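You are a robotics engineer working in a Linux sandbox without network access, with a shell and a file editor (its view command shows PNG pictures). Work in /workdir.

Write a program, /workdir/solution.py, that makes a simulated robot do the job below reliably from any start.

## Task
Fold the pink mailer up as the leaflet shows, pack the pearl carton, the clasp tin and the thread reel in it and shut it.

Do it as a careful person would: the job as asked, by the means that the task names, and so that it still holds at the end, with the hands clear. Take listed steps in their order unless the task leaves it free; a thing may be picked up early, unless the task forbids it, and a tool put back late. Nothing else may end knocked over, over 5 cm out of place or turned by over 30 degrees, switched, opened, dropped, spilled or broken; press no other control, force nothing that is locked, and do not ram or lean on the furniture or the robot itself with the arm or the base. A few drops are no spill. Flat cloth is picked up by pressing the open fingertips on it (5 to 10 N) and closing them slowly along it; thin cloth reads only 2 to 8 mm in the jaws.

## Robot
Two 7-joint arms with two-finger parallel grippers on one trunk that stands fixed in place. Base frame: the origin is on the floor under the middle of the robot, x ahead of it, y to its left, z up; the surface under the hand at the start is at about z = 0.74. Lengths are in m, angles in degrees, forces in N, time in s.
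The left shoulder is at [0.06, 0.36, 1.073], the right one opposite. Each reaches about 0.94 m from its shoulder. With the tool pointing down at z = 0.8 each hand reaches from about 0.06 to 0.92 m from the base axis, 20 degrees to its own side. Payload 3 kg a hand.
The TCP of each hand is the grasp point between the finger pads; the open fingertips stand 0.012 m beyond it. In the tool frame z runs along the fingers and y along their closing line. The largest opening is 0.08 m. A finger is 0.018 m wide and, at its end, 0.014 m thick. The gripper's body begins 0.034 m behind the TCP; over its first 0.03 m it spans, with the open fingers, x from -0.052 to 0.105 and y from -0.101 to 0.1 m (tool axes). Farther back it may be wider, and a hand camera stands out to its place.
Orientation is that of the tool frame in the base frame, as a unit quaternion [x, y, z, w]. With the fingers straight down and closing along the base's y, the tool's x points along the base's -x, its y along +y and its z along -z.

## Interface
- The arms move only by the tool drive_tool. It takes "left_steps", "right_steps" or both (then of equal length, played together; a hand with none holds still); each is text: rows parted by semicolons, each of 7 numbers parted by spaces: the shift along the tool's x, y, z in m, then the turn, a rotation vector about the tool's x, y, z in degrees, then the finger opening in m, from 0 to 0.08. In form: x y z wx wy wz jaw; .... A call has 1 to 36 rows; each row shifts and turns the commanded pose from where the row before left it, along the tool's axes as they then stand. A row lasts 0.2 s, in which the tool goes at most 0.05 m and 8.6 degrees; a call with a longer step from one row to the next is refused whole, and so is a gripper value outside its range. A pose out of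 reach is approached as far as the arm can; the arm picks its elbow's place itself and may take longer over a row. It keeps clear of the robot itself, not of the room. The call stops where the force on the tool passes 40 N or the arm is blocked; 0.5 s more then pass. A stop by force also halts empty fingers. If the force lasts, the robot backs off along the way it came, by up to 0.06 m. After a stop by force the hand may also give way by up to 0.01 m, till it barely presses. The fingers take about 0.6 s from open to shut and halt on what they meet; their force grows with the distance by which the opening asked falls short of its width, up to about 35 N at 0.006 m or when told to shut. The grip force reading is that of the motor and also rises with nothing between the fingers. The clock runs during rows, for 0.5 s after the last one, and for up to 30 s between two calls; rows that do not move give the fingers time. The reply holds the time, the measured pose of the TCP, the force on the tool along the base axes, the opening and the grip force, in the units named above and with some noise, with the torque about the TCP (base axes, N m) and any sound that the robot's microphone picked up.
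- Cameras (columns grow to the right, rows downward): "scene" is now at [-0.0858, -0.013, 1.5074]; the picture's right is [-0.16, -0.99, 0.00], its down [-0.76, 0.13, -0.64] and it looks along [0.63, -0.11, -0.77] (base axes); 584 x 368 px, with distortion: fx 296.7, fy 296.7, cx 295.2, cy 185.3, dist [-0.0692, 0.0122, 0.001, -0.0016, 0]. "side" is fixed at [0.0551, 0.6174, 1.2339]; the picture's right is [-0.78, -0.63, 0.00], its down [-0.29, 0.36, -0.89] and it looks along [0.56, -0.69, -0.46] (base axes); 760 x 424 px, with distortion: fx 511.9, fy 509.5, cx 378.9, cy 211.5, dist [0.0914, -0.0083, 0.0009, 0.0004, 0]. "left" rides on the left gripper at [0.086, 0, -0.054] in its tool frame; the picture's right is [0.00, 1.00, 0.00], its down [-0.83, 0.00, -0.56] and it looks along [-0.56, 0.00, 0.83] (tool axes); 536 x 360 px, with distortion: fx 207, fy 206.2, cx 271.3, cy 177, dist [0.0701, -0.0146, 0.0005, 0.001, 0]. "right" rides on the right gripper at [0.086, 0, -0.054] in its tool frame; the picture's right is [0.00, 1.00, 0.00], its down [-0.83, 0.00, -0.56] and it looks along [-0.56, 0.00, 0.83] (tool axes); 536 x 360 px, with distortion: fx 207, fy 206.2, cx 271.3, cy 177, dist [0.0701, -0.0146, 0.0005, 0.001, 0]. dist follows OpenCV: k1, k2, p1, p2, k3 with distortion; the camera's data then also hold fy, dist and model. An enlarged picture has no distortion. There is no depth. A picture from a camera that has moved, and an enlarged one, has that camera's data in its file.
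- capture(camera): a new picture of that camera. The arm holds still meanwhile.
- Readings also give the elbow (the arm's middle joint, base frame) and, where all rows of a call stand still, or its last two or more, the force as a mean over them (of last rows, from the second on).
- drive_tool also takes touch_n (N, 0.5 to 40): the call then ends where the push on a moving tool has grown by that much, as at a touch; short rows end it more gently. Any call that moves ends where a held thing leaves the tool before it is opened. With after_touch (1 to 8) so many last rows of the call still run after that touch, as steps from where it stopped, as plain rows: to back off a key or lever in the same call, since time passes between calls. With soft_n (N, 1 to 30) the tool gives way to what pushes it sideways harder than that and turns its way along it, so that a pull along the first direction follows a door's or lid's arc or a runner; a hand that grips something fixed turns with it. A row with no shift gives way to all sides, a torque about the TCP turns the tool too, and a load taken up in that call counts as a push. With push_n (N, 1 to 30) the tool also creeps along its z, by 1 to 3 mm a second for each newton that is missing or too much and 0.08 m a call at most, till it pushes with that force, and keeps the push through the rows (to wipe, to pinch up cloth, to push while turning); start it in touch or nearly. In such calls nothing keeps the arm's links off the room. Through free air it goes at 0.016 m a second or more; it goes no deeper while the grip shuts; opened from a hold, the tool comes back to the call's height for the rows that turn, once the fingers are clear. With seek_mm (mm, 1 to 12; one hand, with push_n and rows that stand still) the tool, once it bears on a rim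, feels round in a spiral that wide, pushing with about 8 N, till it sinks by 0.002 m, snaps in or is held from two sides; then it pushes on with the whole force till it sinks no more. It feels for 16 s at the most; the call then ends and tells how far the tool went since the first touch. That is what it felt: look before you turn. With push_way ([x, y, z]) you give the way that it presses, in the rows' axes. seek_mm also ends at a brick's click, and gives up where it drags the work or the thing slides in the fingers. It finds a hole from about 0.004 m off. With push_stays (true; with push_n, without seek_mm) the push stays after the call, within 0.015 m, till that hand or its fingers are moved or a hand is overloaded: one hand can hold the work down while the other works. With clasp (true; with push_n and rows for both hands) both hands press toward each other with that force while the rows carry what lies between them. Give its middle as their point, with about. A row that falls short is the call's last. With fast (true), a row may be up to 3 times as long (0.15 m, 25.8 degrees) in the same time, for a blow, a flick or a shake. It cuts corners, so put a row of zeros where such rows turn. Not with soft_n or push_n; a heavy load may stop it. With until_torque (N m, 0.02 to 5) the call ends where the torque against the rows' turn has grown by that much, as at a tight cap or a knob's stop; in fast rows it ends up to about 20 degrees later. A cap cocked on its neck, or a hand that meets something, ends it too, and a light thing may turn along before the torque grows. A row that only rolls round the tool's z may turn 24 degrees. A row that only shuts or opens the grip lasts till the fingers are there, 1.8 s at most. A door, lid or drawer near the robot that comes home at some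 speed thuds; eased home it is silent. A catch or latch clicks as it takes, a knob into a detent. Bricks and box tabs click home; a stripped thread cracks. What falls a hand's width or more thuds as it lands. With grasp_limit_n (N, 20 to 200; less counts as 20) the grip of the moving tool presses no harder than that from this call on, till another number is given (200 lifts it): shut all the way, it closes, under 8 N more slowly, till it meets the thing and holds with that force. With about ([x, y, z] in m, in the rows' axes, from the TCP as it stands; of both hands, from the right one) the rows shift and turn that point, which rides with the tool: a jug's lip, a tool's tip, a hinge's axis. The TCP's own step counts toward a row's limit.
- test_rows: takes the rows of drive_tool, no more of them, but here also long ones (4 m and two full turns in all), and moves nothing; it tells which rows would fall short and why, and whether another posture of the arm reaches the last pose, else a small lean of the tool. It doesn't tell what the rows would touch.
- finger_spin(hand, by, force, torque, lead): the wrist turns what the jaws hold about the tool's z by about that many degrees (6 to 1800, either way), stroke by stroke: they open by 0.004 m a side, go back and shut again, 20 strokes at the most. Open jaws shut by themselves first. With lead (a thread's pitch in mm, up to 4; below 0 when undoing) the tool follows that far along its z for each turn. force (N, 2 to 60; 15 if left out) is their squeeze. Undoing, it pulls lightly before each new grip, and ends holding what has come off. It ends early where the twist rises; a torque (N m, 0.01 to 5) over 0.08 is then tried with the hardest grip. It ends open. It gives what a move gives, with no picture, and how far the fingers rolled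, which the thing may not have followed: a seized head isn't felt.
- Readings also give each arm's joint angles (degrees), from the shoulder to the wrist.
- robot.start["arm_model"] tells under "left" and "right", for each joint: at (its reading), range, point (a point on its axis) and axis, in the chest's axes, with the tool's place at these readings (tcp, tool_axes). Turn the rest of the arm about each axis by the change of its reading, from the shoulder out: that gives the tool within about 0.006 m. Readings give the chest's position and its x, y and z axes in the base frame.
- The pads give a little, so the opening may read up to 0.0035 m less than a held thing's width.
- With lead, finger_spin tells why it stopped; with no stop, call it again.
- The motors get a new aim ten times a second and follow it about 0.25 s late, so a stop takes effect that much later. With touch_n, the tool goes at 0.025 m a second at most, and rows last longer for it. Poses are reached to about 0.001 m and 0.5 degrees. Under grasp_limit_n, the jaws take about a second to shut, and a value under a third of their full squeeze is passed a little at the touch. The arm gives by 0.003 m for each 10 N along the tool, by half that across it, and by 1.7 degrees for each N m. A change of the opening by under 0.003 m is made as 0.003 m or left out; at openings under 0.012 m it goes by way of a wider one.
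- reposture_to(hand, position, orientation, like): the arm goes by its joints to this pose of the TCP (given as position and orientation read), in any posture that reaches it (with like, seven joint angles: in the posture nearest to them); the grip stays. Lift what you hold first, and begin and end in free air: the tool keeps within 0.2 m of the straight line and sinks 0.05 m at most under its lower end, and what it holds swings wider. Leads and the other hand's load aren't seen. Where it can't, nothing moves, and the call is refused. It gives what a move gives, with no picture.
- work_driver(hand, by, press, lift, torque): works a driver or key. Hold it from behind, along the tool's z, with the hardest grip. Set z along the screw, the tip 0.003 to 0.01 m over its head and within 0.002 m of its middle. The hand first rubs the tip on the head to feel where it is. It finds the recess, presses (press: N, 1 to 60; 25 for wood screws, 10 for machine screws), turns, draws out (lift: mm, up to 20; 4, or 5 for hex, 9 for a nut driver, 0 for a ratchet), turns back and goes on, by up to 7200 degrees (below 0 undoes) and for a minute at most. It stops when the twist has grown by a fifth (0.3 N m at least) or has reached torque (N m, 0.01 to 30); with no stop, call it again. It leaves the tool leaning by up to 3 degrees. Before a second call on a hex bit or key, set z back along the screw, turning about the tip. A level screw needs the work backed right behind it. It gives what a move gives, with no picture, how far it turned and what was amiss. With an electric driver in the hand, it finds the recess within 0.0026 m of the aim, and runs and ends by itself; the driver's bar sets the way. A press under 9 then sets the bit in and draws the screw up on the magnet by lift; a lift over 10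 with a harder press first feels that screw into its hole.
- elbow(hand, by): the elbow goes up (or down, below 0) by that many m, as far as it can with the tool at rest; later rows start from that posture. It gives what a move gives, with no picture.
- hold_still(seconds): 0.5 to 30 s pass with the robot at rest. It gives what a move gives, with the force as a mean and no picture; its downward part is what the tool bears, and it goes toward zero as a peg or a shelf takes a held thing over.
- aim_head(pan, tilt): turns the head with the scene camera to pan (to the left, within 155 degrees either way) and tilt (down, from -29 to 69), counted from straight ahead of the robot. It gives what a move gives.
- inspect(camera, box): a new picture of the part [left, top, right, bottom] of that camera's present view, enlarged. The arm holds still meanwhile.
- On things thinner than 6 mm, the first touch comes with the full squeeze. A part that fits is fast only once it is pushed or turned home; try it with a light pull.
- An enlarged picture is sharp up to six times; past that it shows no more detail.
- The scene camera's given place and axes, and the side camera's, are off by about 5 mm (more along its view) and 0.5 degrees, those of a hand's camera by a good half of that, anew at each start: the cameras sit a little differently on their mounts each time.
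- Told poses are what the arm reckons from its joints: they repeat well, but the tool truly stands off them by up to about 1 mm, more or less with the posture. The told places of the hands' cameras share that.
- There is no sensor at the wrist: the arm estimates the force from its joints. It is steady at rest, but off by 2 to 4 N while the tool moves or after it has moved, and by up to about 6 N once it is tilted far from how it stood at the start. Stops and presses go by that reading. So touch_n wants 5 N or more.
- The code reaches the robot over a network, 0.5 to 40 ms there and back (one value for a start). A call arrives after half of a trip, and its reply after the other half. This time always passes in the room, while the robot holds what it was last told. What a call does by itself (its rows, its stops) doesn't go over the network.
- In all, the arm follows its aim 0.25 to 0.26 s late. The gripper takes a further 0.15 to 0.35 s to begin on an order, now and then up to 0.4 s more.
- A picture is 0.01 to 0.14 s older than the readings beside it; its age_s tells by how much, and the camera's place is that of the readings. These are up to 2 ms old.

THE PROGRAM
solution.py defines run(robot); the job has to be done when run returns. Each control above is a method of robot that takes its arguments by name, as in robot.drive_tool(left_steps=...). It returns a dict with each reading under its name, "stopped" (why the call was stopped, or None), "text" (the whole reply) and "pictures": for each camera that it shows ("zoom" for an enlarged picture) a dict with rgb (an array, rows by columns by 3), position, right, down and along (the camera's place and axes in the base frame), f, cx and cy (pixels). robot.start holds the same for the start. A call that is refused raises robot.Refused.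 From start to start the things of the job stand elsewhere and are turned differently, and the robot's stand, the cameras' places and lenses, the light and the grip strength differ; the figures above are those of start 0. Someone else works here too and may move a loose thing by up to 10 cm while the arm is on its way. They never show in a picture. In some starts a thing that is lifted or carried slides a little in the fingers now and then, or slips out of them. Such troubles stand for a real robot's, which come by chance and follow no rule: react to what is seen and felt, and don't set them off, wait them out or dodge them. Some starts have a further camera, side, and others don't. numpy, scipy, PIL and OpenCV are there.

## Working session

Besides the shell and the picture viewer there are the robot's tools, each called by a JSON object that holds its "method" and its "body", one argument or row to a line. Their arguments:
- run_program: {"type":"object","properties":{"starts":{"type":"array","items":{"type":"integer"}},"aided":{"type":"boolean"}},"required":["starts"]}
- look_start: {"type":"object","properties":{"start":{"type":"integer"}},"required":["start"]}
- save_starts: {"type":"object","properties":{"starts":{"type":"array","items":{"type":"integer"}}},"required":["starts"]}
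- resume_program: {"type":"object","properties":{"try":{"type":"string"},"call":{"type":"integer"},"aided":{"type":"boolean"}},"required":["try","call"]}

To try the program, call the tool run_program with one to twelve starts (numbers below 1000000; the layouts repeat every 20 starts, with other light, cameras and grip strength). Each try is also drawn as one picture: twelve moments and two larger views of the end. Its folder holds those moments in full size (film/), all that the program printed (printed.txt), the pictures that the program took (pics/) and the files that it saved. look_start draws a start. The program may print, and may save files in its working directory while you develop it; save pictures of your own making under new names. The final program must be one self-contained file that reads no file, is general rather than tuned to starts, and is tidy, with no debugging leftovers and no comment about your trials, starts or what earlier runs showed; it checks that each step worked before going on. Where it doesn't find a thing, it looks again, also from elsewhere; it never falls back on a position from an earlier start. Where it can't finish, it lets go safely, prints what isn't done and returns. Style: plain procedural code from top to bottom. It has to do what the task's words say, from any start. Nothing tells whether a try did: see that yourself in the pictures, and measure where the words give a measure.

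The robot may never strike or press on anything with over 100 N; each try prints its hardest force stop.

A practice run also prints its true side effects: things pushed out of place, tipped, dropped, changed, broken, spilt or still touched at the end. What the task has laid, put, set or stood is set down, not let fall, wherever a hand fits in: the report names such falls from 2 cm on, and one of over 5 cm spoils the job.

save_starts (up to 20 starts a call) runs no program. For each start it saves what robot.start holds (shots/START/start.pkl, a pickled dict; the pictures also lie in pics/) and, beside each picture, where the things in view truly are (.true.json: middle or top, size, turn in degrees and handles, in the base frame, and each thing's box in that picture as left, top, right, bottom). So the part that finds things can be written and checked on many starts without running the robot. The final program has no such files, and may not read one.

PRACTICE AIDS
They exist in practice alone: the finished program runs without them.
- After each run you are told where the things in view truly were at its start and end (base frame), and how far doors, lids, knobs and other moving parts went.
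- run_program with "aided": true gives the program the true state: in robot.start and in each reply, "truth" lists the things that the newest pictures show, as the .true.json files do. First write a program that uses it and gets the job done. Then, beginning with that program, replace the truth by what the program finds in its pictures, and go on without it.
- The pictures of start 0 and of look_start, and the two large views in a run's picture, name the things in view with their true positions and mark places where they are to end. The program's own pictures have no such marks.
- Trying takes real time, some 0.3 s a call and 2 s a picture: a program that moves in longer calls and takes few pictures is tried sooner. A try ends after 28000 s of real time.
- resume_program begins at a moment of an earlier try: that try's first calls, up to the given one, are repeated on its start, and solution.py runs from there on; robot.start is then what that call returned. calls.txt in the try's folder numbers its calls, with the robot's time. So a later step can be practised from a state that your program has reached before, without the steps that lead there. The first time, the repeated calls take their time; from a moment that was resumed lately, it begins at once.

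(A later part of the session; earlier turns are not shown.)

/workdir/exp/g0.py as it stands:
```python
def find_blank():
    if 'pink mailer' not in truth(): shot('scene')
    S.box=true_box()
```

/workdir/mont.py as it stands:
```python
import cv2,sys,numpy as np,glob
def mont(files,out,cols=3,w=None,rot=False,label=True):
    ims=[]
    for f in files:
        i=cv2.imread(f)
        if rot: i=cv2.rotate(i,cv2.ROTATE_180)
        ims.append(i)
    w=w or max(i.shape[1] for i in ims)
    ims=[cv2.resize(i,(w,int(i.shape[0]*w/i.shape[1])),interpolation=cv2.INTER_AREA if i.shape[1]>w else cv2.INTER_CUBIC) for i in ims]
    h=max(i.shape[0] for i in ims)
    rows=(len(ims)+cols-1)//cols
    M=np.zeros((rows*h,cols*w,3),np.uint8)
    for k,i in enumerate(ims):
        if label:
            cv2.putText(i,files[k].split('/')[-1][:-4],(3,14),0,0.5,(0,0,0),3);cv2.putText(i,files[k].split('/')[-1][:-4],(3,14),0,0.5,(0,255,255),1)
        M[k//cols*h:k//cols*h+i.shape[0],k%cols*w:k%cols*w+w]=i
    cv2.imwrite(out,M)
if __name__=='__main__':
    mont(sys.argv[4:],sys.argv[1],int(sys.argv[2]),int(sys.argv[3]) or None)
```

```bash
cd /workdir && cat mk.sh && cat src/motion.py && cat src/card.py && cat src/dev.py
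```

```text
#!/bin/bash
cd /workdir; cat src/motion.py src/card.py src/dev.py src/place.py src/fold.py src/ears.py src/side.py src/pack.py src/lid.py exp/g0.py "$@" > solution.py; python3 -m py_compile solution.py; date
import re
import numpy as np
import cv2
from types import SimpleNamespace
from scipy.optimize import least_squares
from scipy.spatial.transform import Rotation as Rot

TABLE = 0.74
CARD = 0.003
TIP = 0.012
HALF = 0.0087
HANDS = ('left', 'right')
SHOULDER = {'left': np.array([0.06, 0.36]), 'right': np.array([0.06, -0.36])}
SIDE = {'left': -1, 'right': 1}
MIDDLE_HEADING = {'left': -240, 'right': -90}
S = SimpleNamespace()


class Trouble(Exception):
    pass


def sd(a):
    return np.sin(np.radians(a))


def cd(a):
    return np.cos(np.radians(a))


def wrap(a):
    return (a + 180) % 360 - 180


def spin(yaw):
    return Rot.from_euler('z', yaw, degrees=True)


def to_base(p):
    """Mailer frame (origin under the base's middle, x to the right wall, y to the lid) to base frame."""
    return np.array([S.box[0], S.box[1], TABLE]) + spin(S.box[2]).apply(p)


def to_box(p):
    return spin(-S.box[2]).apply(np.asarray(p) - [S.box[0], S.box[1], TABLE])


def turn_of(angles):
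    """Tool turn from the heading of its camera side, its lean to that side and its lean to its +y side."""
    az, tx, ty = angles
    return Rot.from_euler('ZYX', [az, tx, 180 + ty], degrees=True)


def angles_of(turn, near):
    az, tx, ty = turn.as_euler('ZYX', degrees=True)
    return np.array([near + wrap(az - near), tx, wrap(ty - 180)])


def pose(point, az, tx=0, ty=0, jaw=0.0, on=(0, 0)):
    """Pose that brings the fingertips' point `on` (tool x, y) to a point of the base frame."""
    return SimpleNamespace(p=np.array(point, float), a=np.array([az, tx, ty], float), jaw=jaw,
                           on=np.array([on[0], on[1], on[2] if len(on) > 2 else TIP]))


def at(point, az, tx=0, ty=0, jaw=0.0, on=(0, 0)):
    """The same, with point and heading in the mailer's frame."""
    return pose(to_base(point), az + S.box[2], tx, ty, jaw, on)


def tcp_of(q):
    turn = turn_of(q.a)
    return q.p - turn.apply(q.on), turn


def measured(hand):
    return np.array(S.now[hand + '_position']), Rot.from_quat(S.now[hand + '_orientation'])


def felt(hand):
    """Where the point of the last pose truly stands, in the base frame."""
    p, turn = measured(hand)
    return p + turn.apply(S.aim[hand].on)


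def gap(hand):
    return S.now[hand + '_finger_gap']


def resync(hand):
    p, turn = measured(hand)
    old = S.aim[hand]
    S.aim[hand] = pose(p + turn.apply(old.on), *angles_of(turn, old.a[0]), old.jaw, old.on)


def shifted(hand, by=(0, 0, 0), jaw=None):
    """The hand's present pose, shifted in the mailer's frame."""
    q = S.aim[hand]
    return pose(q.p + spin(S.box[2]).apply(by), *q.a, q.jaw if jaw is None else jaw, q.on)


def turned(q, about, by):
    """A pose turned about a point of the mailer's frame, by a rotation vector (degrees) in that frame."""
    turn, centre = Rot.from_rotvec(spin(S.box[2]).apply(by), degrees=True), to_base(about)
    return pose(centre + turn.apply(q.p - centre), *angles_of(turn * turn_of(q.a), q.a[0]), q.jaw, q.on)


def seen_from(q, on):
    return pose(q.p + turn_of(q.a).apply(on - q.on), *q.a, q.jaw, on)


def unwound(hand, q):
    """The same pose, with its heading counted so that this arm's wrist can turn to it."""
    middle = MIDDLE_HEADING[hand]
    return pose(q.p, middle + wrap(q.a[0] - middle), *q.a[1:], q.jaw, q.on)


def between(a, b, f):
    return pose(a.p + (b.p - a.p) * f, *(a.a + (b.a - a.a) * f), a.jaw + (b.jaw - a.jaw) * f, b.on)


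def rows_of(a, poses):
    rows = []
    p, turn = tcp_of(a)
    for q in poses:
        p2, turn2 = tcp_of(q)
        step = [*turn.inv().apply(p2 - p), *(turn.inv() * turn2).as_rotvec(degrees=True), np.clip(q.jaw, 0, 0.08)]
        rows.append(' '.join('%.6f' % v for v in step))
        p, turn = p2, turn2
    return ';'.join(rows)


def go(ways, v=0.03, w=7, rest=0, slack=0.011, **options):
    """Drive one or both hands through their lists of poses; v (m) and w (degrees) are the most per row."""
    ways = {h: way if isinstance(way, list) else [way] for h, way in ways.items()}
    last = {h: S.aim[h] for h in ways}
    plan = {h: [] for h in ways}
    for i in range(max(map(len, ways.values()))):
        goal = {h: unwound(h, way[min(i, len(way) - 1)]) for h, way in ways.items()}
        last = {h: seen_from(last[h], goal[h].on) for h in ways}
        n = max(max(np.linalg.norm(goal[h].p - last[h].p) / v, np.abs(goal[h].a - last[h].a).sum() / w) for h in ways)
        n = int(n + 0.999) or 1
        for h in ways:
            plan[h] += [between(last[h], goal[h], k / n) for k in range(1, n + 1)]
        last = goal
    for h in ways:
        plan[h] += [last[h]] * rest
    while plan[h]:
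        play(plan, slack, options)


def play(plan, slack, options):
    """Send the first rows of a plan and strike them from it. Card that yields in the jaws stops a call, but does no harm."""
    S.now = S.robot.drive_tool(**{h + '_steps': rows_of(S.aim[h], way[:36]) for h, way in plan.items()}, **options)
    S.clicks += S.now['text'].count('click')
    stopped, rows = S.now['stopped'], max(map(len, plan.values()))
    if stopped and 'left the tool' in stopped and not S.carrying:
        done = min(int(re.search(r'row (\d+)', stopped + ' row 1')[1]), rows - 1)
        for h in HANDS:
            plan[h] = plan.get(h, [S.aim[h]] * rows)[done:]
            resync(h)
        return
    short = [line for line in S.now['text'].split('\n') if 'out of reach' in line]
    for h, way in plan.items():
        S.aim[h], plan[h] = way[:36][-1], way[36:]
        if np.linalg.norm(felt(h) - S.aim[h].p) > slack:
            short.append('the %s hand fell short' % h)
    if stopped or short:
        for h in HANDS if stopped else plan:
            resync(h)
        raise Trouble(stopped or short[0])


def trim(*hands):
    """In free air, draw the reckoned pose toward the measured one, so that small errors don't add up."""
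    for hand in hands:
        S.aim[hand].p += 0.5 * (felt(hand) - S.aim[hand].p)


def travel(ways, **options):
    go(ways, **options)
    trim(*ways)


def arm_at(hand, joints):
    """Where the joints' axes and the tool stand at these joint angles."""
    model = S.model[hand]
    turn, shift, points = np.eye(3), np.array(S.now['chest position']), []
    for point, axis, angle in zip(model['point'], model['axis'], np.radians(np.subtract(joints, model['at']))):
        points.append(turn @ point + shift)
        turn = turn @ Rot.from_rotvec(np.multiply(axis, angle)).as_matrix()
        shift = points[-1] - turn @ point
    return np.array(points), turn @ model['tcp'] + shift, Rot.from_matrix(turn @ np.transpose(model['tool_axes']))


def posture(hand, q, wide):
    """Joint angles for a pose, with the forearm hardly twisted and the elbow swung outward by about `wide` degrees."""
    p, turn = tcp_of(q)
    low, high = np.transpose(S.model[hand]['range'])

    def misfit(joints):
        points, tcp, axes = arm_at(hand, joints)
        span, elbow = points[4] - points[0], points[3] - points[0]
        out = np.cross(span, [0, 0, 1]) / np.linalg.norm(span[:2])
        swivel = np.degrees(np.arctan2(SIDE[hand] * elbow @ out, elbow @ np.cross(out, span) / np.linalg.norm(span)))
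        return [*(tcp - p) * 500, *(axes * turn.inv()).as_rotvec() * 100, (swivel - wide) / 15, joints[4] / 45, joints[2] / 200]

    bearing = np.degrees(np.arctan2(*(p[:2] - SHOULDER[hand])[::-1]))
    guess = [SIDE[hand] * bearing - wide, 25, wide, 130, 0, 40, SIDE[hand] * (bearing - q.a[0] - 180)]
    return least_squares(misfit, np.clip(guess, low + 10, high - 10), bounds=(low + 8, high - 8)).x


def swing(hand, q, wide=20):
    """Go through free air by the joints, and arrive with the elbow clear of the other arm and the wrist unwound."""
    q = unwound(hand, q)
    p, turn = tcp_of(q)
    like = posture(hand, q, wide).tolist()
    try:
        S.now = S.robot.reposture_to(hand=hand, position=p.tolist(), orientation=turn.as_quat().tolist(), like=like)
    except S.robot.Refused as why:
        raise Trouble(str(why))
    S.aim[hand] = pose(q.p, *q.a, S.aim[hand].jaw, q.on)
    if S.now['stopped'] or np.linalg.norm(felt(hand) - q.p) > 0.006:
        resync(hand)
        raise Trouble(S.now['stopped'] or 'the %s arm did not get there' % hand)


def begin(robot):
    S.robot, S.now, S.model = robot, robot.start, robot.start['arm_model']
    S.box, S.clicks, S.carrying = np.array([0.5, 0.2, -90.0]), 0, False
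    S.aim = {h: pose((0, 0, 0), -180, jaw=gap(h)) for h in HANDS}
    for h in HANDS:
        resync(h)

def mirrored(half):
    return half + [(-x, y) for x, y in reversed(half)]


def blank_panels():
    """The blank: for each panel its parent, a point and the axis of its crease, and its outline when flat."""
    panels = {'base': (None, None, None, mirrored([(0.088, -0.054), (0.088, 0.054)])),
              'front': ('base', (0, -0.054), (-1, 0), mirrored([(0.0848, -0.054), (0.0848, -0.117), (0.011, -0.117), (0.006, -0.107)])),
              'back': ('base', (0, 0.054), (1, 0), mirrored([(0.0848, 0.054), (0.0848, 0.117)])),
              'lid': ('back', (0, 0.117), (1, 0), mirrored([(0.077, 0.117), (0.077, 0.2216)])),
              'tuck': ('lid', (0, 0.2216), (1, 0), mirrored([(0.072, 0.2216), (0.072, 0.26), (0.066, 0.273), (0.054, 0.278)]))}
    for side, s in SIDE.items():
        def add(name, parent, outline):
            panels[side + ' ' + name] = (parent, (s * outline[0][0], 0), (0, -s), [(s * x, y) for x, y in outline])
        add('outer', 'base', [(0.088, -0.054), (0.1512, -0.054), (0.1512, 0.054), (0.088, 0.054)])
        add('top', side + ' outer', [(0.1512, -0.051), (0.1582, -0.051), (0.1582, 0.051), (0.1512, 0.051)])
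        add('inner', side + ' top', [(0.1582, -0.05), (0.2175, -0.05), (0.2175, 0.05), (0.1582, 0.05)])
        add('wing', 'lid', [(0.077, 0.12), (0.1305, 0.163), (0.1305, 0.195), (0.077, 0.218)])
        for wall, k in (('front', -1), ('back', 1)):
            add(wall + ' ear', wall, [(0.0848, 0.058 * k), (0.1345, 0.058 * k), (0.1345, 0.099 * k), (0.11, 0.115 * k), (0.0848, 0.115 * k)])
    return panels


PANELS = blank_panels()


def folded(name, points, angles):
    """Where points of a panel (flat x, y and maybe the way out of its outer face) stand when the creases are at these angles."""
    points = np.atleast_2d(np.array(points, float))
    points = np.c_[points[:, :2], -points[:, 2] if points.shape[1] > 2 else np.zeros(len(points))]
    while name != 'base':
        parent, crease, axis, _ = PANELS[name]
        turn = Rot.from_rotvec(np.multiply([*axis, 0], angles.get(name, 0)), degrees=True)
        points, name = turn.apply(points - [*crease, 0]) + [*crease, 0], parent
    return points + [0, 0, CARD / 2]

import pickle, traceback
np.set_printoptions(precision=1, suppress=True, linewidth=200)
def log(*a):
    with open('log.txt','a') as f: print(*a,file=f)
def truth():
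    t=S.now.get('truth',[])
    return {x['name']:x for x in (t['things'] if isinstance(t,dict) else t)}
SEEN={}
def part(n): return truth().get('pink mailer '+n)
def ang(n):
    t=part(n); return t['now'] if t else float('nan')
def true_box():
    m=truth()['pink mailer']; yaw=m['yaw']
    return np.array([m['centre'][0],m['centre'][1],yaw],float)
def angs():
    T=truth(); o=[]
    for n,t in T.items():
        if 'moves' in t and abs(t['now'])>1.5 and not (abs(t['now']-90)<1.2 and ('ear' in n or 'outer' in n)) and not ('wing' in n and -8<t['now']<0): o.append(''.join(w[0] for w in n.split()[2:]).upper()+'=%.0f'%t['now'])
    m=T.get('pink mailer')
    if m: o.append('M(%.0f %.0f %.0f y%.0f t%s)'%(*to_box(m['centre'])*1000,wrap(m['yaw']-S.box[2]),m['tilt']))
    return ' '.join(sorted(o))
def status(tag='',hands='lr'):
    s='%-8s'%tag
    for h in HANDS:
        if h[0] in hands:
            s+=' %s[%.1f %.1f %.1f] F[%.0f %.0f %.0f]'%(h[0],*to_box(felt(h))*1000,*spin(-S.box[2]).apply(S.now[h+'_contact_force']))
            if gap(h)>0.0005: s+=' g%.1f'%(gap(h)*1000)
    ex=[l for l in S.now['text'].split('\n') if l and not l.startswith(('clock','left_','right_','chest','head pan','left joints allow','right joints allow','stopped in','stops so far'))]
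    log(s,angs(),' / '.join(ex)[:200])
def proj(cam,P):
    d=np.atleast_2d(P)-cam['position']; z=d@cam['along']; x=d@cam['right']/z; y=d@cam['down']/z
    if 'dist' in cam:
        k1,k2,p1,p2,k3=cam['dist']; r2=x*x+y*y; f=1+r2*(k1+r2*(k2+r2*k3))
        x,y=x*f+2*p1*x*y+p2*(r2+2*x*x),y*f+p1*(r2+2*y*y)+2*p2*x*y
    return np.c_[cam['f']*x+cam['cx'],cam.get('fy',cam['f'])*y+cam['cy']]
CAM={}
def shot(cam,p=None,r=0.2):
    if p is None or cam not in CAM or cam in HANDS:
        r_=S.robot.capture(camera=cam); CAM[cam]=r_['pictures'][cam]; S.now=dict(S.now,truth=r_.get('truth',[]))
        if p is None: return CAM[cam]
    c=CAM[cam]; P=to_base(p); u=proj(c,P)[0]; s=c['f']*r/((P-c['position'])@c['along']); h,w=c['rgb'].shape[:2]
    box=[int(max(0,u[0]-s)),int(max(0,u[1]-s*h/w)),int(min(w,u[0]+s)),int(min(h,u[1]+s*h/w))]
    r_=S.robot.inspect(camera=cam,box=box); return r_['pictures']['zoom']
def save(name):
    pickle.dump((S.aim,S.box,{k:{a:b for a,b in v.items()} for k,v in CAM.items()},{k:v for k,v in S.__dict__.items() if k not in('robot','now','aim','box','model')}),open('state_%s.pkl'%name,'wb')); log('SAVED',name,'clock',S.now['clock'])
def load(path):
    S.aim,S.box,c,o=pickle.load(open('/workdir/runs/'+path,'rb')); CAM.update(c); S.__dict__.update(o)
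def run(robot):
    if 'arm_model' not in robot.start: robot.start['arm_model']=pickle.load(open('/workdir/shots/0/start.pkl','rb'))['arm_model']
    begin(robot)
    for k in ('scene','side'):
        if k in robot.start.get('pictures',{}): CAM[k]=robot.start['pictures'][k]
    try: job()
    except Trouble as e:
        log('TROUBLE',str(e)[:220],[f.name+':%d'%f.lineno for f in traceback.extract_tb(e.__traceback__)][1:-1]); status('abort'); joints(); shot('side',(0,0,0.05),0.3); shot('scene',(0,0,0.05),0.3)
    except Exception:
        log(traceback.format_exc()[-600:])
import re
def probe(ways):
    ways={h:[unwound(h,q) for q in (w if isinstance(w,list) else [w])] for h,w in ways.items()}
    n=max(map(len,ways.values())); ways={h:w+[w[-1]]*(n-len(w)) for h,w in ways.items()}
    try: t=S.robot.test_rows(**{h+'_steps':rows_of(S.aim[h],w) for h,w in ways.items()})['text']
    except S.robot.Refused as e: return 'REFUSED '+str(e)[:100]
    t=' / '.join(l for l in t.split('\n') if l and not l.startswith(('clock','left_','right_','chest','head pan','left joints allow','right joints allow')))
    for a,b in (('the arm would meet','meets'),(' degrees','d'),('short by ',''),(' hand',''),('would fall short','short'),('approached as far as the arm can','')): t=t.replace(a,b)
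    return t[:260]
_go=go
def go(ways,*a,**k):
    try: _go(ways,*a,**k)
    except Trouble as e:
        if 'fell short' in str(e) or 'out of reach' in str(e):
            log('PROBE',probe({h:(w[-1] if isinstance(w,list) else w) for h,w in ways.items()}),*[np.round(S.now[h+'_joint angles']) for h in ways])
        raise
_swing=swing
def swing(h,q,*a,**k):
    _swing(h,q,*a,**k); log('swing',h,np.round(S.now[h+'_joint angles']),'err',(felt(h)-q.p)*1000)
def joints(): log('J',*[np.round(S.now[h+'_joint angles']).astype(int).tolist() for h in HANDS])
```

```bash
cd /workdir && cat src/pack.py && cat src/lid.py && cat exp/g0.py && cat exp/g7.py && cat last.sh
```

```text
BOARD = 0.01
GRIP_DEPTH = 0.009
GOODS = {'pearl carton': SimpleNamespace(width=0.05, height=0.018, x=-0.03, floor=CARD),
         'clasp tin': SimpleNamespace(width=0.049, height=0.017, x=0.031, floor=CARD),
         'thread reel': SimpleNamespace(width=0.048, height=0.017, x=-0.028, floor=CARD + 0.018)}


def pack(name):
    good = GOODS[name]
    x, y, top, heading = find_good(name)
    over = lambda z, jaw: pose((x, y, top - GRIP_DEPTH + z), heading, 3, 0, jaw)
    inside = lambda z, jaw, out=good.x: at((out, 0, z), -90, 3, 0, jaw)
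    wide = good.width + 0.018
    swing('right', over(0.1, wide))
    go({'right': [over(0.03, wide), over(0, wide)]}, v=0.015)
    go({'right': over(0, 0)}, rest=7, grasp_limit_n=20)
    status('grip', 'r')
    S.carrying = True
    low = max(0.0225, good.floor + good.height - GRIP_DEPTH + 0.002)
    go({'right': [over(0.015, 0), inside(0.035, 0, 0.24), inside(0.095, 0, 0.15), inside(0.095, 0), inside(low + 0.01, 0)]}, v=0.02)
    go({'right': inside(low, 0)}, v=0.004, rest=1)
    S.carrying = False
    status('low', 'r')
    go({'right': inside(low, good.width + 0.008)}, rest=4)
    go({'right': [inside(0.1, good.width + 0.008), inside(0.12, good.width + 0.008, 0.2)]}, v=0.02)

def lid_angles(lid, tuck=0, wing=0):
    return {'back': 89, 'lid': lid, 'tuck': tuck, 'right wing': wing}


def folding(hand, panel, spot, angles, tx, ty=0, behind=0.0, clear=0.0):
    """The nearer finger's tip on a spot of a flap's outer face (given for the right side), the other one behind the lid."""
    point, beyond = folded(panel, [(*spot, CARD / 2 + clear), (*spot, 1)], angles)
    out = (beyond - point) / np.linalg.norm(beyond - point)
    turn = turn_of((0, tx, ty))
    tip = point + out * (np.abs(turn.inv().apply(out)) @ (HALF, 0.006, 0))
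    back, beyond = folded('lid', [(0, 0.2, CARD / 2), (0, 0.2, 1 + CARD / 2)], angles)
    jaw = min((tip - back) @ (beyond - back) / (turn.apply((0, 1, 0)) @ (beyond - back)) - 0.006 + behind, 0.08)
    return sided(hand, tip, 0, tx, ty, jaw, (0, jaw / 2 + 0.006))


def crease_tuck(hand, most):
    """The jaws bend the flap forward; then they fold it down on the lid, well past its place."""
    def pinch(lid, tuck, jaw=0.0, up=0.0):
        point = folded('tuck', (0.04, 0.241 + up), lid_angles(lid, tuck))[0]
        return turned(sided(hand, point, 0, 10, 0, jaw), point, (lid + tuck - 1, 0, 0))

    def finger(tuck, clear=0.0):
        spot = 0.02, np.interp(tuck, (110, 150), (0.263, 0.256))
        return folding(hand, 'tuck', spot, lid_angles(-2, tuck), 0, 0, np.interp(tuck, (105, 130), (0.02, 0)), clear)
    swing(hand, pinch(0, 0, 0.07, 0.07))
    go({hand: [pinch(0, 0, 0.07, 0.06), pinch(0, 0, 0.07)]}, v=0.01)
    go({hand: pinch(0, 0)}, rest=5, grasp_limit_n=200)
    go({hand: [pinch(-0.12 * tuck, tuck) for tuck in range(8, 79, 10)]}, w=5, rest=15)
    status('t80', hand[0])
    go({hand: [pinch(-5, 65), pinch(0, 42)]}, w=5)
    go({hand: pinch(0, 41, 0.04)}, rest=3)
    away = pinch(0, 41, 0.04, 0.05)
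    go({hand: [away, moved(away, hand, 0, 0, 0.03), moved(finger(38), hand, 0, 0, 0.05), finger(38, 0.01)]}, v=0.012)
    go({hand: [finger(tuck) for tuck in np.linspace(45, most, 20)]}, v=0.005, rest=50)
    status('most', hand[0]); shot('scene', (0, 0.03, 0.12), 0.2)
    go({hand: [finger(tuck) for tuck in np.linspace(most - 10, 70, 8)] + [moved(finger(70), hand, 0, 0, 0.05)]}, v=0.008)
    status('rest', '')


def crease_wing(hand, most):
    """One finger of the open hand folds the wing round, and the jaws press it on to the lid, well past its place."""
    def finger(wing, clear=0.0):
        spot = np.interp(wing, (100, 150), (0.117, 0.109)), 0.176
        return folding(hand, 'right wing', spot, lid_angles(0, 0, wing), 70, 0, np.interp(wing, (100, 140), (0.02, 0)), clear)
    start = finger(0, 0.02)
    swing(hand, moved(start, hand, 0.07, 0, 0.04))
    go({hand: [moved(start, hand, 0.06, 0, 0.03), start]}, v=0.012, rest=2)
    go({hand: [finger(wing) for wing in np.linspace(0, most, 24)]}, v=0.006, rest=50)
    status('most', hand[0])
    go({hand: [finger(wing) for wing in np.linspace(most - 10, 85, 8)] + [moved(finger(85), hand, 0.08, 0, 0.03)]}, v=0.008)
    status('rest', '')


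def hold_side(hand):
    """Pinch a side wall near its front end, clear of the folded wing."""
    astride = lambda jaw, up=0.0: sided(hand, (0.0845, -0.03 - up * sd(20), 0.046 + up * cd(20)), -90, 20, 0, jaw)
    swing(hand, astride(0.03, 0.09))
    go({hand: [astride(0.03, 0.05), astride(0.03)]}, v=0.01)
    go({hand: astride(0)}, rest=7, grasp_limit_n=20)
    status('hold', hand[0])


def bend_lid(hand):
    """The shut fingertips bear on the lid's upper edge, so the box stays put, and take it forward."""
    def tips(lid, up):
        edge = folded('lid', (0, 0.2216), lid_angles(lid))[0]
        return sided(hand, edge + (0, -0.002, 0.002 + up), 0)
    swing(hand, tips(0, 0.06))
    go({hand: [tips(0, 0.05), tips(0, 0.015)]}, v=0.01, rest=3)
    go({hand: tips(0, -0.003)}, v=0.003)
    status('on', hand[0])
    for lids in ((4, 8, 12, 16), (22, 28, 34), (40, 46, 52)):
        go({hand: [tips(lid, -0.003) for lid in lids]}, v=0.006)
        status('l%d' % lids[-1], hand[0])
    go({hand: tips(52, -0.003)}, rest=25)
    go({hand: [tips(lid, 0) for lid in (44, 36, 28, 20)] + [tips(20, 0.04)]}, v=0.008)
    status('rest', '')


def tuck_in(hand):
    """The jaws, astride the lid's edge, bring it down and steer the flap in behind the front wall."""
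    def jaws(lid, tuck, clear=0.0):
        q = folding(hand, 'tuck', (0, 0.247), lid_angles(lid, tuck), 0, np.interp(lid, (30, 65), (0, 22)))
        q.p[2] += clear
        return q
    go({hand: [jaws(28, 85, 0.05), jaws(28, 85, 0.02)]}, v=0.012, rest=2)
    for steps in (((28, 85), (35, 92), (42, 100)), ((48, 108), (53, 114)), ((58, 114), (63, 114)), ((68, 112), (72, 106))):
        go({hand: [jaws(*step) for step in steps]}, v=0.004, rest=2)
        status('l%d' % steps[-1][0], hand[0])
    shot('side', (0, 0.0, 0.08), 0.15); save('in')
def find_blank():
    if 'pink mailer' not in truth(): shot('scene')
    S.box=true_box()
def find_good(name):
    shot('scene'); t=truth()[name]
    h=-180 if name!='pearl carton' else -135+wrap(2*(t['yaw']+135))/2
    return t['centre'][0],t['centre'][1],t['centre'][2]+t['size'][2]/2,h
def goods():
    shot('scene',(0,0,0.03),0.15); shot('scene'); log(*['%s %s t%s'%(n[:5],to_box(t['centre'])*1000,t['tilt']) for n,t in truth().items() if n in GOODS])
def job():
    load('074_start0/state_box.pkl')
    for n in GOODS: pack(n)
    goods(); find_blank(); save('packed')
    hold_front('left',88.5)
    crease_tuck('right',145); save('tuck')
    crease_wing('right',163); let_go('left'); save('wing')
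    hold_side('right'); crease_wing('left',163); let_go('right'); shot('scene', (0, 0.03, 0.12), 0.2); status('wings'); save('wings')
    bend_lid('right'); save('bent'); tuck_in('right')
#!/bin/bash
R=$(ls -dt /workdir/runs/* | head -1); echo $R
cat $R/log.txt 2>/dev/null
grep SAVED $R/log.txt | while read a n b t; do awk -v t=$t -v n=$n '($2-t)<0.051 && ($2-t)>-0.051 {c=$1} END{print "state",n,"= call",c}' $R/calls.txt; done
F=$(ls $R/pics/*zoom.png 2>/dev/null| tail -${3:-12}); [ -n "$F" ] && python3 /workdir/mont.py /workdir/pics/a.png ${1:-3} ${2:-560} $F
```

```bash
cd /workdir && cat src/place.py && cat src/fold.py && cat src/ears.py && cat src/side.py
```

```text
PIVOT = np.array([0, 0.045, 0])
DRAG_SPOTS = np.array([(x, y, 0) for x, y in (
    (0, 0), (0, -0.08), (0, 0.08), (0, 0.14), (0, 0.2), (-0.06, 0), (0.06, 0), (-0.12, 0), (0.12, 0), (-0.18, 0), (0.18, 0),
    (-0.07, -0.085), (0.07, -0.085), (-0.07, 0.085), (0.07, 0.085), (-0.06, 0.18), (0.06, 0.18))])


def spots_at(pivot, yaw):
    return np.array([*pivot, TABLE]) + spin(yaw).apply(DRAG_SPOTS - PIVOT)


def drag_stroke(pivot, yaw):
    """Slide the flat blank under two fingertip corners, till its pivot point and heading are as given."""
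    start = to_base(PIVOT)[:2]
    steps = np.linspace(0, 1, 6)
    path = np.array([spots_at(start + f * (pivot - start), S.box[2] + f * (yaw - S.box[2])) for f in steps])
    risk = {}
    for h in HANDS:
        reach = np.linalg.norm(path[:, :, :2] - SHOULDER[h], axis=2)
        risk[h] = np.max([0.36 - reach, reach - 0.76, S.edge + 0.04 - path[:, :, 0], 0 * reach], axis=(0, 1))
    apart = (path[:, :, None, 1] - path[:, None, :, 1]).min(axis=0)
    score = np.minimum(apart, 0.24) - 10 * (risk['left'][:, None] + risk['right'][None, :])
    spot = dict(zip(HANDS, np.unravel_index(score.argmax(), score.shape)))
    side = {'left': 1, 'right': -1}
    corner = lambda h, k, z: pose(path[k, spot[h]] + [0, 0, z], 90 * side[h], 14, 14 * side[h], 0, (HALF, 0.012 * side[h]))
    travel({h: corner(h, 0, 0.06) for h in HANDS}, v=0.045, w=8)
    go({h: corner(h, 0, 0.007) for h in HANDS}, v=0.012)
    go({h: corner(h, 0, 0) for h in HANDS}, v=0.003)
    go({h: [corner(h, k, 0) for k in range(1, len(steps))] for h in HANDS}, v=0.018)
    status('drag')
    unpress(*HANDS, by=0.06)


def place_blank(pivot, yaw):
    for stroke in range(10):
        find_blank()
        shift, turn = pivot - to_base(PIVOT)[:2], wrap(yaw - S.box[2])
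        if np.linalg.norm(shift) < 0.015 and abs(turn) < 4:
            return
        if np.linalg.norm(shift) > 0.04:
            turn = 0
        turn /= np.ceil(abs(turn) / 50 + 1e-6)
        drag_stroke(pivot, S.box[2] + turn)
    raise Trouble('the blank could not be slid into place')

WALL = 0.063


def press(hand, x, y, az, tx=0, ty=0, jaw=0.0, on=(0, 0), over=0.004):
    """Come down on the flat card and press it to the table."""
    travel({hand: at((x, y, 0.03), az, tx, ty, jaw, on)})
    go({hand: at((x, y, 0.007), az, tx, ty, jaw, on)}, v=0.008)
    go({hand: at((x, y, CARD - over), az, tx, ty, jaw, on)}, v=0.003)


def unpress(*hands, by=0.03):
    go({h: [shifted(h, (0, 0, 0.008)), shifted(h, (0, 0, by))] for h in hands}, v=0.012)


def feel_table(hand):
    """Touch the table under the hand and tell at what height it is felt."""
    low = shifted(hand)
    low.p[2] = TABLE - 0.002
    go({hand: low}, v=0.002, rest=1)
    return felt(hand)[2] - TABLE


def outer_face(r, angle):
    """How far out from its crease and how high a point of a raised panel's outer face stands."""
    return r * cd(angle) + CARD / 2 * sd(angle), r * sd(angle) + CARD / 2 * (1 - cd(angle))


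def raise_front_wall():
    """The wall hangs over the table's edge: a slanted finger takes it from below and bends it well past upright."""
    finger = lambda out, z, lean, up=0: at((0.04, -0.054 - out, z), -90, lean, -15, on=(-HALF, -0.012, TIP - up))
    lean = lambda a: np.interp(a, (30, 90), (18, 23))
    arc = lambda a: finger(*outer_face(0.05, a), lean(a)) if a > 75 else finger(*outer_face(WALL - 0.002, a), lean(a), 0.013)
    holder = dict(az=90, tx=26, jaw=0.04, on=(HALF, 0))
    swing('left', at((0.02, 0.02, 0.12), **holder), 35)
    swing('right', finger(WALL + 0.02, 0.1, 18))
    press('left', 0.02, -0.01, **holder)
    go({'right': [finger(WALL + 0.02, 0, 18, 0.013), finger(WALL + 0.004, 0, 18, 0.013)]}, v=0.015)
    go({'right': [arc(a) for a in range(0, 111, 10)]}, v=0.006, rest=10)
    status('a110'); joints()
    go({'right': [arc(a) for a in range(100, 69, -10)] + [finger(0.045, 0.045, 18), finger(0.05, 0.1, 18)]}, v=0.012)
    unpress('left', by=0.1)


def park(*hands):
    for h in hands:
        swing(h, pose((0.5, {'left': 0.6, 'right': -0.25}[h], 0.95), MIDDLE_HEADING[h]))


def on_front(grip, angle=90, jaw=0.0, by=(0, 0, 0), r=None):
    """The fingers astride the front wall, which stands at this angle."""
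    s = SIDE[grip.hand]
    q = turned(at((grip.x * s, -0.054, CARD / 2 + (r or grip.r)), 90 - 90 * s, grip.lean, 0, jaw), (0, -0.054, CARD / 2), (90 - angle, 0, 0))
    q.p += spin(S.box[2]).apply(by)
    return q


def take_front(hand, angle, r, lean=0):
    """Pinch the front wall, which leans out at this angle, and set it upright."""
    grip = SimpleNamespace(hand=hand, x=0.04, r=r, lean=lean)
    slant = max(angle, 72)
    low = r * sd(angle) / sd(slant)
    ahead = (0, low * cd(slant) - r * cd(angle), 0)
    swing(hand, on_front(grip, slant, 0.06, ahead, 0.12))
    go({hand: on_front(grip, slant, 0.06, ahead, 0.09)}, v=0.01)
    go({hand: on_front(grip, slant, 0.06, ahead, low)}, v=0.015)
    go({hand: [on_front(grip, slant, 0.02, ahead, low), on_front(grip, slant, 0.012)]}, v=0.003)
    go({hand: on_front(grip, slant)}, rest=4)
    go({hand: on_front(grip)}, w=4, rest=2)
    status('up', hand[0])
    grip.r += 1.3 * (felt(hand)[2] - S.aim[hand].p[2]) - 0.002
    return grip


def leave_front(grip, angle=80):
    go({grip.hand: on_front(grip, angle)}, w=4)
    go({grip.hand: on_front(grip, angle, 0.05)}, rest=3)
    go({grip.hand: on_front(grip, angle, 0.05, r=0.09)})


def set_front_crease():
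    """Card springs back, so the wall is held well past upright for a while."""
    for angle, r, most, rest in ((52, 0.028, 116, 10), (66, 0.046, 129, 70)):
        grip = take_front('right', angle, r)
        go({'right': on_front(grip, most)}, w=3, rest=rest)
        status('most', 'r')
        leave_front(grip)
        status('rest', 'r')


def slide_by_front(grip, box):
    """Take the mailer along by its front wall."""
    start = S.box.copy()
    way = []
    for f in np.linspace(0, 1, 6)[1:]:
        S.box = start + f * (np.array(box) - start)
        way.append(on_front(grip, 88, by=(0, 0, 0.002)))
    go({grip.hand: way + [on_front(grip, 88)]}, v=0.015)


def start_back_crease(grip):
    """With the back wall held flat, the base is tilted up; laid down again, it leaves the lid standing off the table."""
    def tilted(b, jaw=0):
        return on_front(grip, 88 + 0.15 * b, jaw, (0, 0.108 * (1 - cd(b)), 0.108 * sd(b)))
    swing('left', at((-0.05, 0.1, 0.12), 90, 24, on=(HALF, 0)), 35)
    press('left', -0.05, 0.085, 90, 24, 0, 0.04, (HALF, 0))
    go({'right': [tilted(b) for b in range(0, 49, 8)]}, v=0.006, rest=15)
    status('tilt'); joints()
    go({'right': [tilted(b) for b in (40, 32, 24, 18)]}, v=0.008)
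    go({'right': tilted(18, 0.04)}, rest=3)
    go({'right': shifted('right', (0, 0, 0.08))})
    unpress('left', by=0.14)
    status('free')
    swing('right', at((0.17, 0.0, 0.14), 0, 28, on=(HALF, 0)))
    go({'right': at((0.151, -0.003, 0.05), 0, 28, on=(HALF, 0))})
    go({'right': at((0.151, -0.003, 0.0), 0, 28, on=(HALF, 0))}, v=0.004)
    status('down')


def raise_lid():
    """A slanted finger takes the lid by its far edge and bends the back wall well past upright."""
    def finger(r, angle, up=0):
        out, z = outer_face(r, angle)
        return at((0.02, 0.054 + out, z), 90, np.interp(angle, (20, 70), (22, 32)), on=(-HALF, 0, TIP - up))
    swing('left', finger(0.28, 35, 0.02))
    go({'left': [finger(0.245, 7, 0.02), finger(0.222, 8, 0.02)]}, v=0.015)
    go({'left': [finger(0.222, a, 0.02) for a in range(12, 62, 7)] + [finger(0.2, a) for a in (70, 80, 90, 100)]}, v=0.012)
    status('a100')
    for r, a in ((0.17, 106), (0.13, 110), (0.09, 114), (0.09, 125), (0.09, 133), (0.09, 139)):
        go({'left': finger(r, a)}, v=0.01)
        status('a%d' % a, 'l')
    shot('side', (0, 0.0, 0.05), 0.25)
    go({'left': finger(0.09, 139)}, rest=70)
    go({'left': [finger(0.09, a) for a in (125, 112)] + [finger(0.2, 108)] + [finger(0.2, a) for a in (98, 88, 78, 68)] + [finger(0.28, 66)]}, v=0.012)
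    status('back')
    unpress('right', by=0.1)
    status('free')
    shot('side', (0, 0.0, 0.08), 0.3)

def other(hand):
    return HANDS[hand == 'left']


def sided(hand, point, az, tx=0, ty=0, jaw=0.0, on=(0, 0)):
    """A pose that is given for the right hand at the right side; mirrored for the left hand."""
    s = SIDE[hand]
    return at((s * point[0], point[1], point[2]), 90 + s * (az - 90), tx, s * ty, jaw, (on[0], s * on[1], *on[2:]))


def moved(q, hand, out, y, z):
    """A pose shifted out to the hand's own side, toward the lid and up."""
    return pose(q.p + spin(S.box[2]).apply((SIDE[hand] * out, y, z)), *q.a, q.jaw, q.on)


def touching(hand, panel, spot, angles, az, tx=0, ty=0, jaw=0.0, clear=0.0):
    """The fingertips' foremost corner on a spot of a panel's outer face (given for the right side)."""
    point, beyond = folded(panel, [(*spot, CARD / 2 + clear), (*spot, 1)], angles)
    out = turn_of((az, tx, ty)).inv().apply(beyond - point)
    return sided(hand, point, az, tx, ty, jaw, (-np.sign(out[0]) * HALF, -np.sign(out[1]) * (0.012 + jaw / 2)))


def fold_ear(hand, wall, upright):
    """A slanted finger pushes the ear round, well past its place, and waits for the crease to set."""
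    k = {'front': -1, 'back': 1}[wall]
    ear = 'right %s ear' % wall
    slants = {'front': ((-20, -22, -28, -35, -42), (28, 28, 29, 30, 30), (0, 0, -2, -5, -22)),
              'back': ((0, -20, -50, -58, -65), (33, 36, 33, 30, 31), (15, 0, -10, -13, -25))}[wall]

    def finger(angle, clear=0.0):
        slant = [np.interp(angle, (0, 30, 60, 90, 130), row) for row in slants]
        spot = np.interp(angle, (30, 90), (0.127, 0.121)), k * 0.094
        q = touching(hand, ear, spot, {wall: upright, ear: angle}, *slant, clear=clear)
        if wall == 'back':
            q.jaw, q.on[1] = 0.044, -0.022 * SIDE[hand]
        return q

    most = 136 if upright > 85 else 140
    start, end = finger(0, 0.01 if upright > 85 else 0.022), finger(80)
    swing(hand, moved(start, hand, 0.08, 0, 0.08))
    go({hand: [moved(start, hand, 0.06, 0, 0.05), moved(start, hand, 0.03, 0, 0.01), start, finger(0, 0.005)]}, v=0.015)
    go({hand: [finger(a) for a in range(0, 91, 15)]}, v=0.008)
    go({hand: [finger(a) for a in np.linspace(100, most, 5)]}, v=0.006, rest=40)
    status('most', '')
    go({hand: [finger(120), finger(105), finger(92), end]}, v=0.008)
    go({hand: [moved(end, hand, 0.01, -0.01, 0.035), moved(end, hand, 0.08, -0.05, 0.07)]}, v=0.015)
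    status('rest', '')

def braced(grip, y, z, jaw):
    return on_front(grip, 94.5, jaw, (0, y, z))


def brace(hand):
    """Hold both walls upright: as the jaws shut on the front wall, the hand's underside draws the folded back ear down."""
    grip = SimpleNamespace(hand=hand, x=0.074, r=0.018, lean=10)
    swing(hand, braced(grip, -0.01, 0.09, 0.08))
    go({hand: braced(grip, -0.01, 0.085, 0.08)}, rest=2)
    for again in (True, False):
        go({hand: [braced(grip, 0.002, 0.016, 0.08), braced(grip, 0.03, 0.014, 0.08)]}, v=0.01)
        go({hand: braced(grip, 0.03, 0.002, 0.08)}, v=0.003)
        go({hand: [braced(grip, y, y / 15, 0.006 + 2.45 * y) for y in np.linspace(0.0285, 0, 20)] + [braced(grip, 0, 0, 0)]}, rest=6)
        status('brace', hand[0])
        if again:
            go({hand: braced(grip, 0, 0.001, 0.02)}, rest=3)
            go({hand: braced(grip, 0.002, 0.014, 0.03)}, v=0.005)
    return grip


def hold_front(hand, angle):
    """Pinch the front wall of the box near this hand's corner."""
    grip = SimpleNamespace(hand=hand, x=0.055, r=0.04, lean=20)
    swing(hand, on_front(grip, angle, 0.05, r=0.12))
    go({hand: on_front(grip, angle, 0.04, r=0.09)}, v=0.01)
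    go({hand: on_front(grip, angle, 0.04)}, v=0.012)
    go({hand: on_front(grip, angle)}, rest=5)
    status('hold', hand[0])
    return grip


def let_go(hand):
    """Open the jaws on the front wall, and draw the hand up and aside."""
    go({hand: shifted(hand, (0, 0.0003, 0), 0.04)}, rest=3, slack=0.02)
    q = S.aim[hand]
    clear = pose(q.p + turn_of(q.a).apply((0, 0, -0.06)), *q.a, q.jaw, q.on)
    go({hand: [clear, moved(clear, hand, 0.13, -0.03, 0.02)]}, v=0.015)


def at_side_edge(hand, angle, clear=0.0):
    """The flank of a slanted finger against the far edge of the side wall, which stands straight out at this angle."""
    edge = folded('right inner', (0.221 + clear, -0.029), {'right outer': angle})[0]
    return sided(hand, edge, 0, np.interp(angle, (30, 80), (22, 12)), on=(-HALF, 0, TIP - 0.018))


def raise_side_wall(hand, tip):
    """The holding hand tips the mailer, so that a finger gets under the side wall and stands it up."""
    holder, held = other(hand), S.aim[other(hand)]

    def finger(angle, share, clear=0.0):
        q = at_side_edge(hand, angle, clear)
        q.p = tip(q, share).p
        return q
    swing(hand, moved(at_side_edge(hand, 0, 0.03), hand, 0, 0, 0.13))
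    go({holder: [tip(held, share) for share in (0.33, 0.67, 1)]}, v=0.008)
    go({hand: [finger(0, 1, 0.03), finger(0, 1, 0.003)]}, v=0.015)
    status('under')
    steps = ((0, 1), (6, 1), (12, 1), (18, 0.75), (24, 0.4), (30, 0))
    go({hand: [finger(*step) for step in steps], holder: [tip(held, share) for _, share in steps]}, v=0.008)
    go({hand: [at_side_edge(hand, a) for a in range(40, 91, 10)]}, v=0.012, rest=5)
    status('a90')


def roll_over(hand):
    """One finger of the open hand lays the inner wall over the ears."""
    def finger(roll, jaw=0.08):
        top = min(0.85 * roll, 90)
        spot = folded('right inner', (0.2, 0, CARD / 2), {'right outer': 90, 'right top': top, 'right inner': roll - top})[0]
        return sided(hand, spot, -90, 0, 0, jaw, (0, jaw / 2 + 0.012))
    go({hand: [touching(hand, 'right inner', (0.2, 0), {'right outer': 90}, az) for az in (0, -45, -90)]}, v=0.01)
    go({hand: [finger(0, jaw) for jaw in np.linspace(0, 0.08, 11)]}, rest=2)
    go({hand: [finger(roll) for roll in range(15, 91, 15)]}, v=0.005)
    status('p90')
    go({hand: shifted(hand, (0, 0, -0.012))}, v=0.003)
    status('p110')
    q = seen_from(S.aim[hand], np.array([0, 0.04 * SIDE[hand], TIP]))
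    go({hand: [pose(q.p, *q.a, jaw, (0, jaw / 2 * SIDE[hand])) for jaw in np.linspace(0.076, 0.04, 10)]}, rest=3)


def latch_side_wall(hand, is_braced):
    """The jaws squeeze the inner wall upright, and the hand's underside presses its tabs into their slots."""
    astride = lambda x, z, jaw: sided(hand, (x, 0.002, z), -90, jaw=jaw)
    holder, clicks = other(hand), S.clicks
    go({hand: [astride(0.07, 0.05, 0.04), astride(0.07, 0.024, 0.04)]}, v=0.004)
    status('z24')
    go({hand: [astride(0.09 - jaw / 2, 0.024, jaw) for jaw in (0.036, 0.032, 0.028, 0.024)]}, rest=2)
    if not is_braced:
        let_go(holder)
    for attempt in range(5):
        go({hand: astride(0.082, 0.024, 0.019)}, v=0.002, rest=2)
        go({hand: astride(0.083, 0.024, 0.014)}, rest=3)
        go({hand: astride(0.0845, 0.025, 0.0095)}, rest=5)
        status('squeeze')
        if gap(hand) > 0.0115:
            continue
        go({hand: astride(0.0845, 0.024, 0.014)}, rest=3)
        if is_braced:
            go({holder: shifted(holder, (0, 0.0003, 0), 0.008)}, rest=4)
        go({hand: astride(0.0845, 0.016, 0.014)}, v=0.002, rest=2)
        status('lean', hand[0])
        go({hand: astride(0.0845, 0.0158, 0.007)}, rest=6)
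        go({hand: astride(0.0845, 0.014, 0.007)}, rest=2)
        status('press', hand[0])
        go({hand: astride(0.0845, 0.0145, 0.02)}, rest=5)
        status('open', hand[0])
        if S.clicks > clicks:
            break
    if is_braced:
        let_go(holder)
    go({hand: astride(0.0845, 0.012, 0.02)}, v=0.002, rest=3)
    status('home', hand[0])
    go({hand: astride(0.0845, 0.1, 0.03)}, v=0.008)
    return S.clicks > clicks
```

```bash
cd /workdir && ./mk.sh exp/g7.py
```

```text
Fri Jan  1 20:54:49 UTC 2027
```

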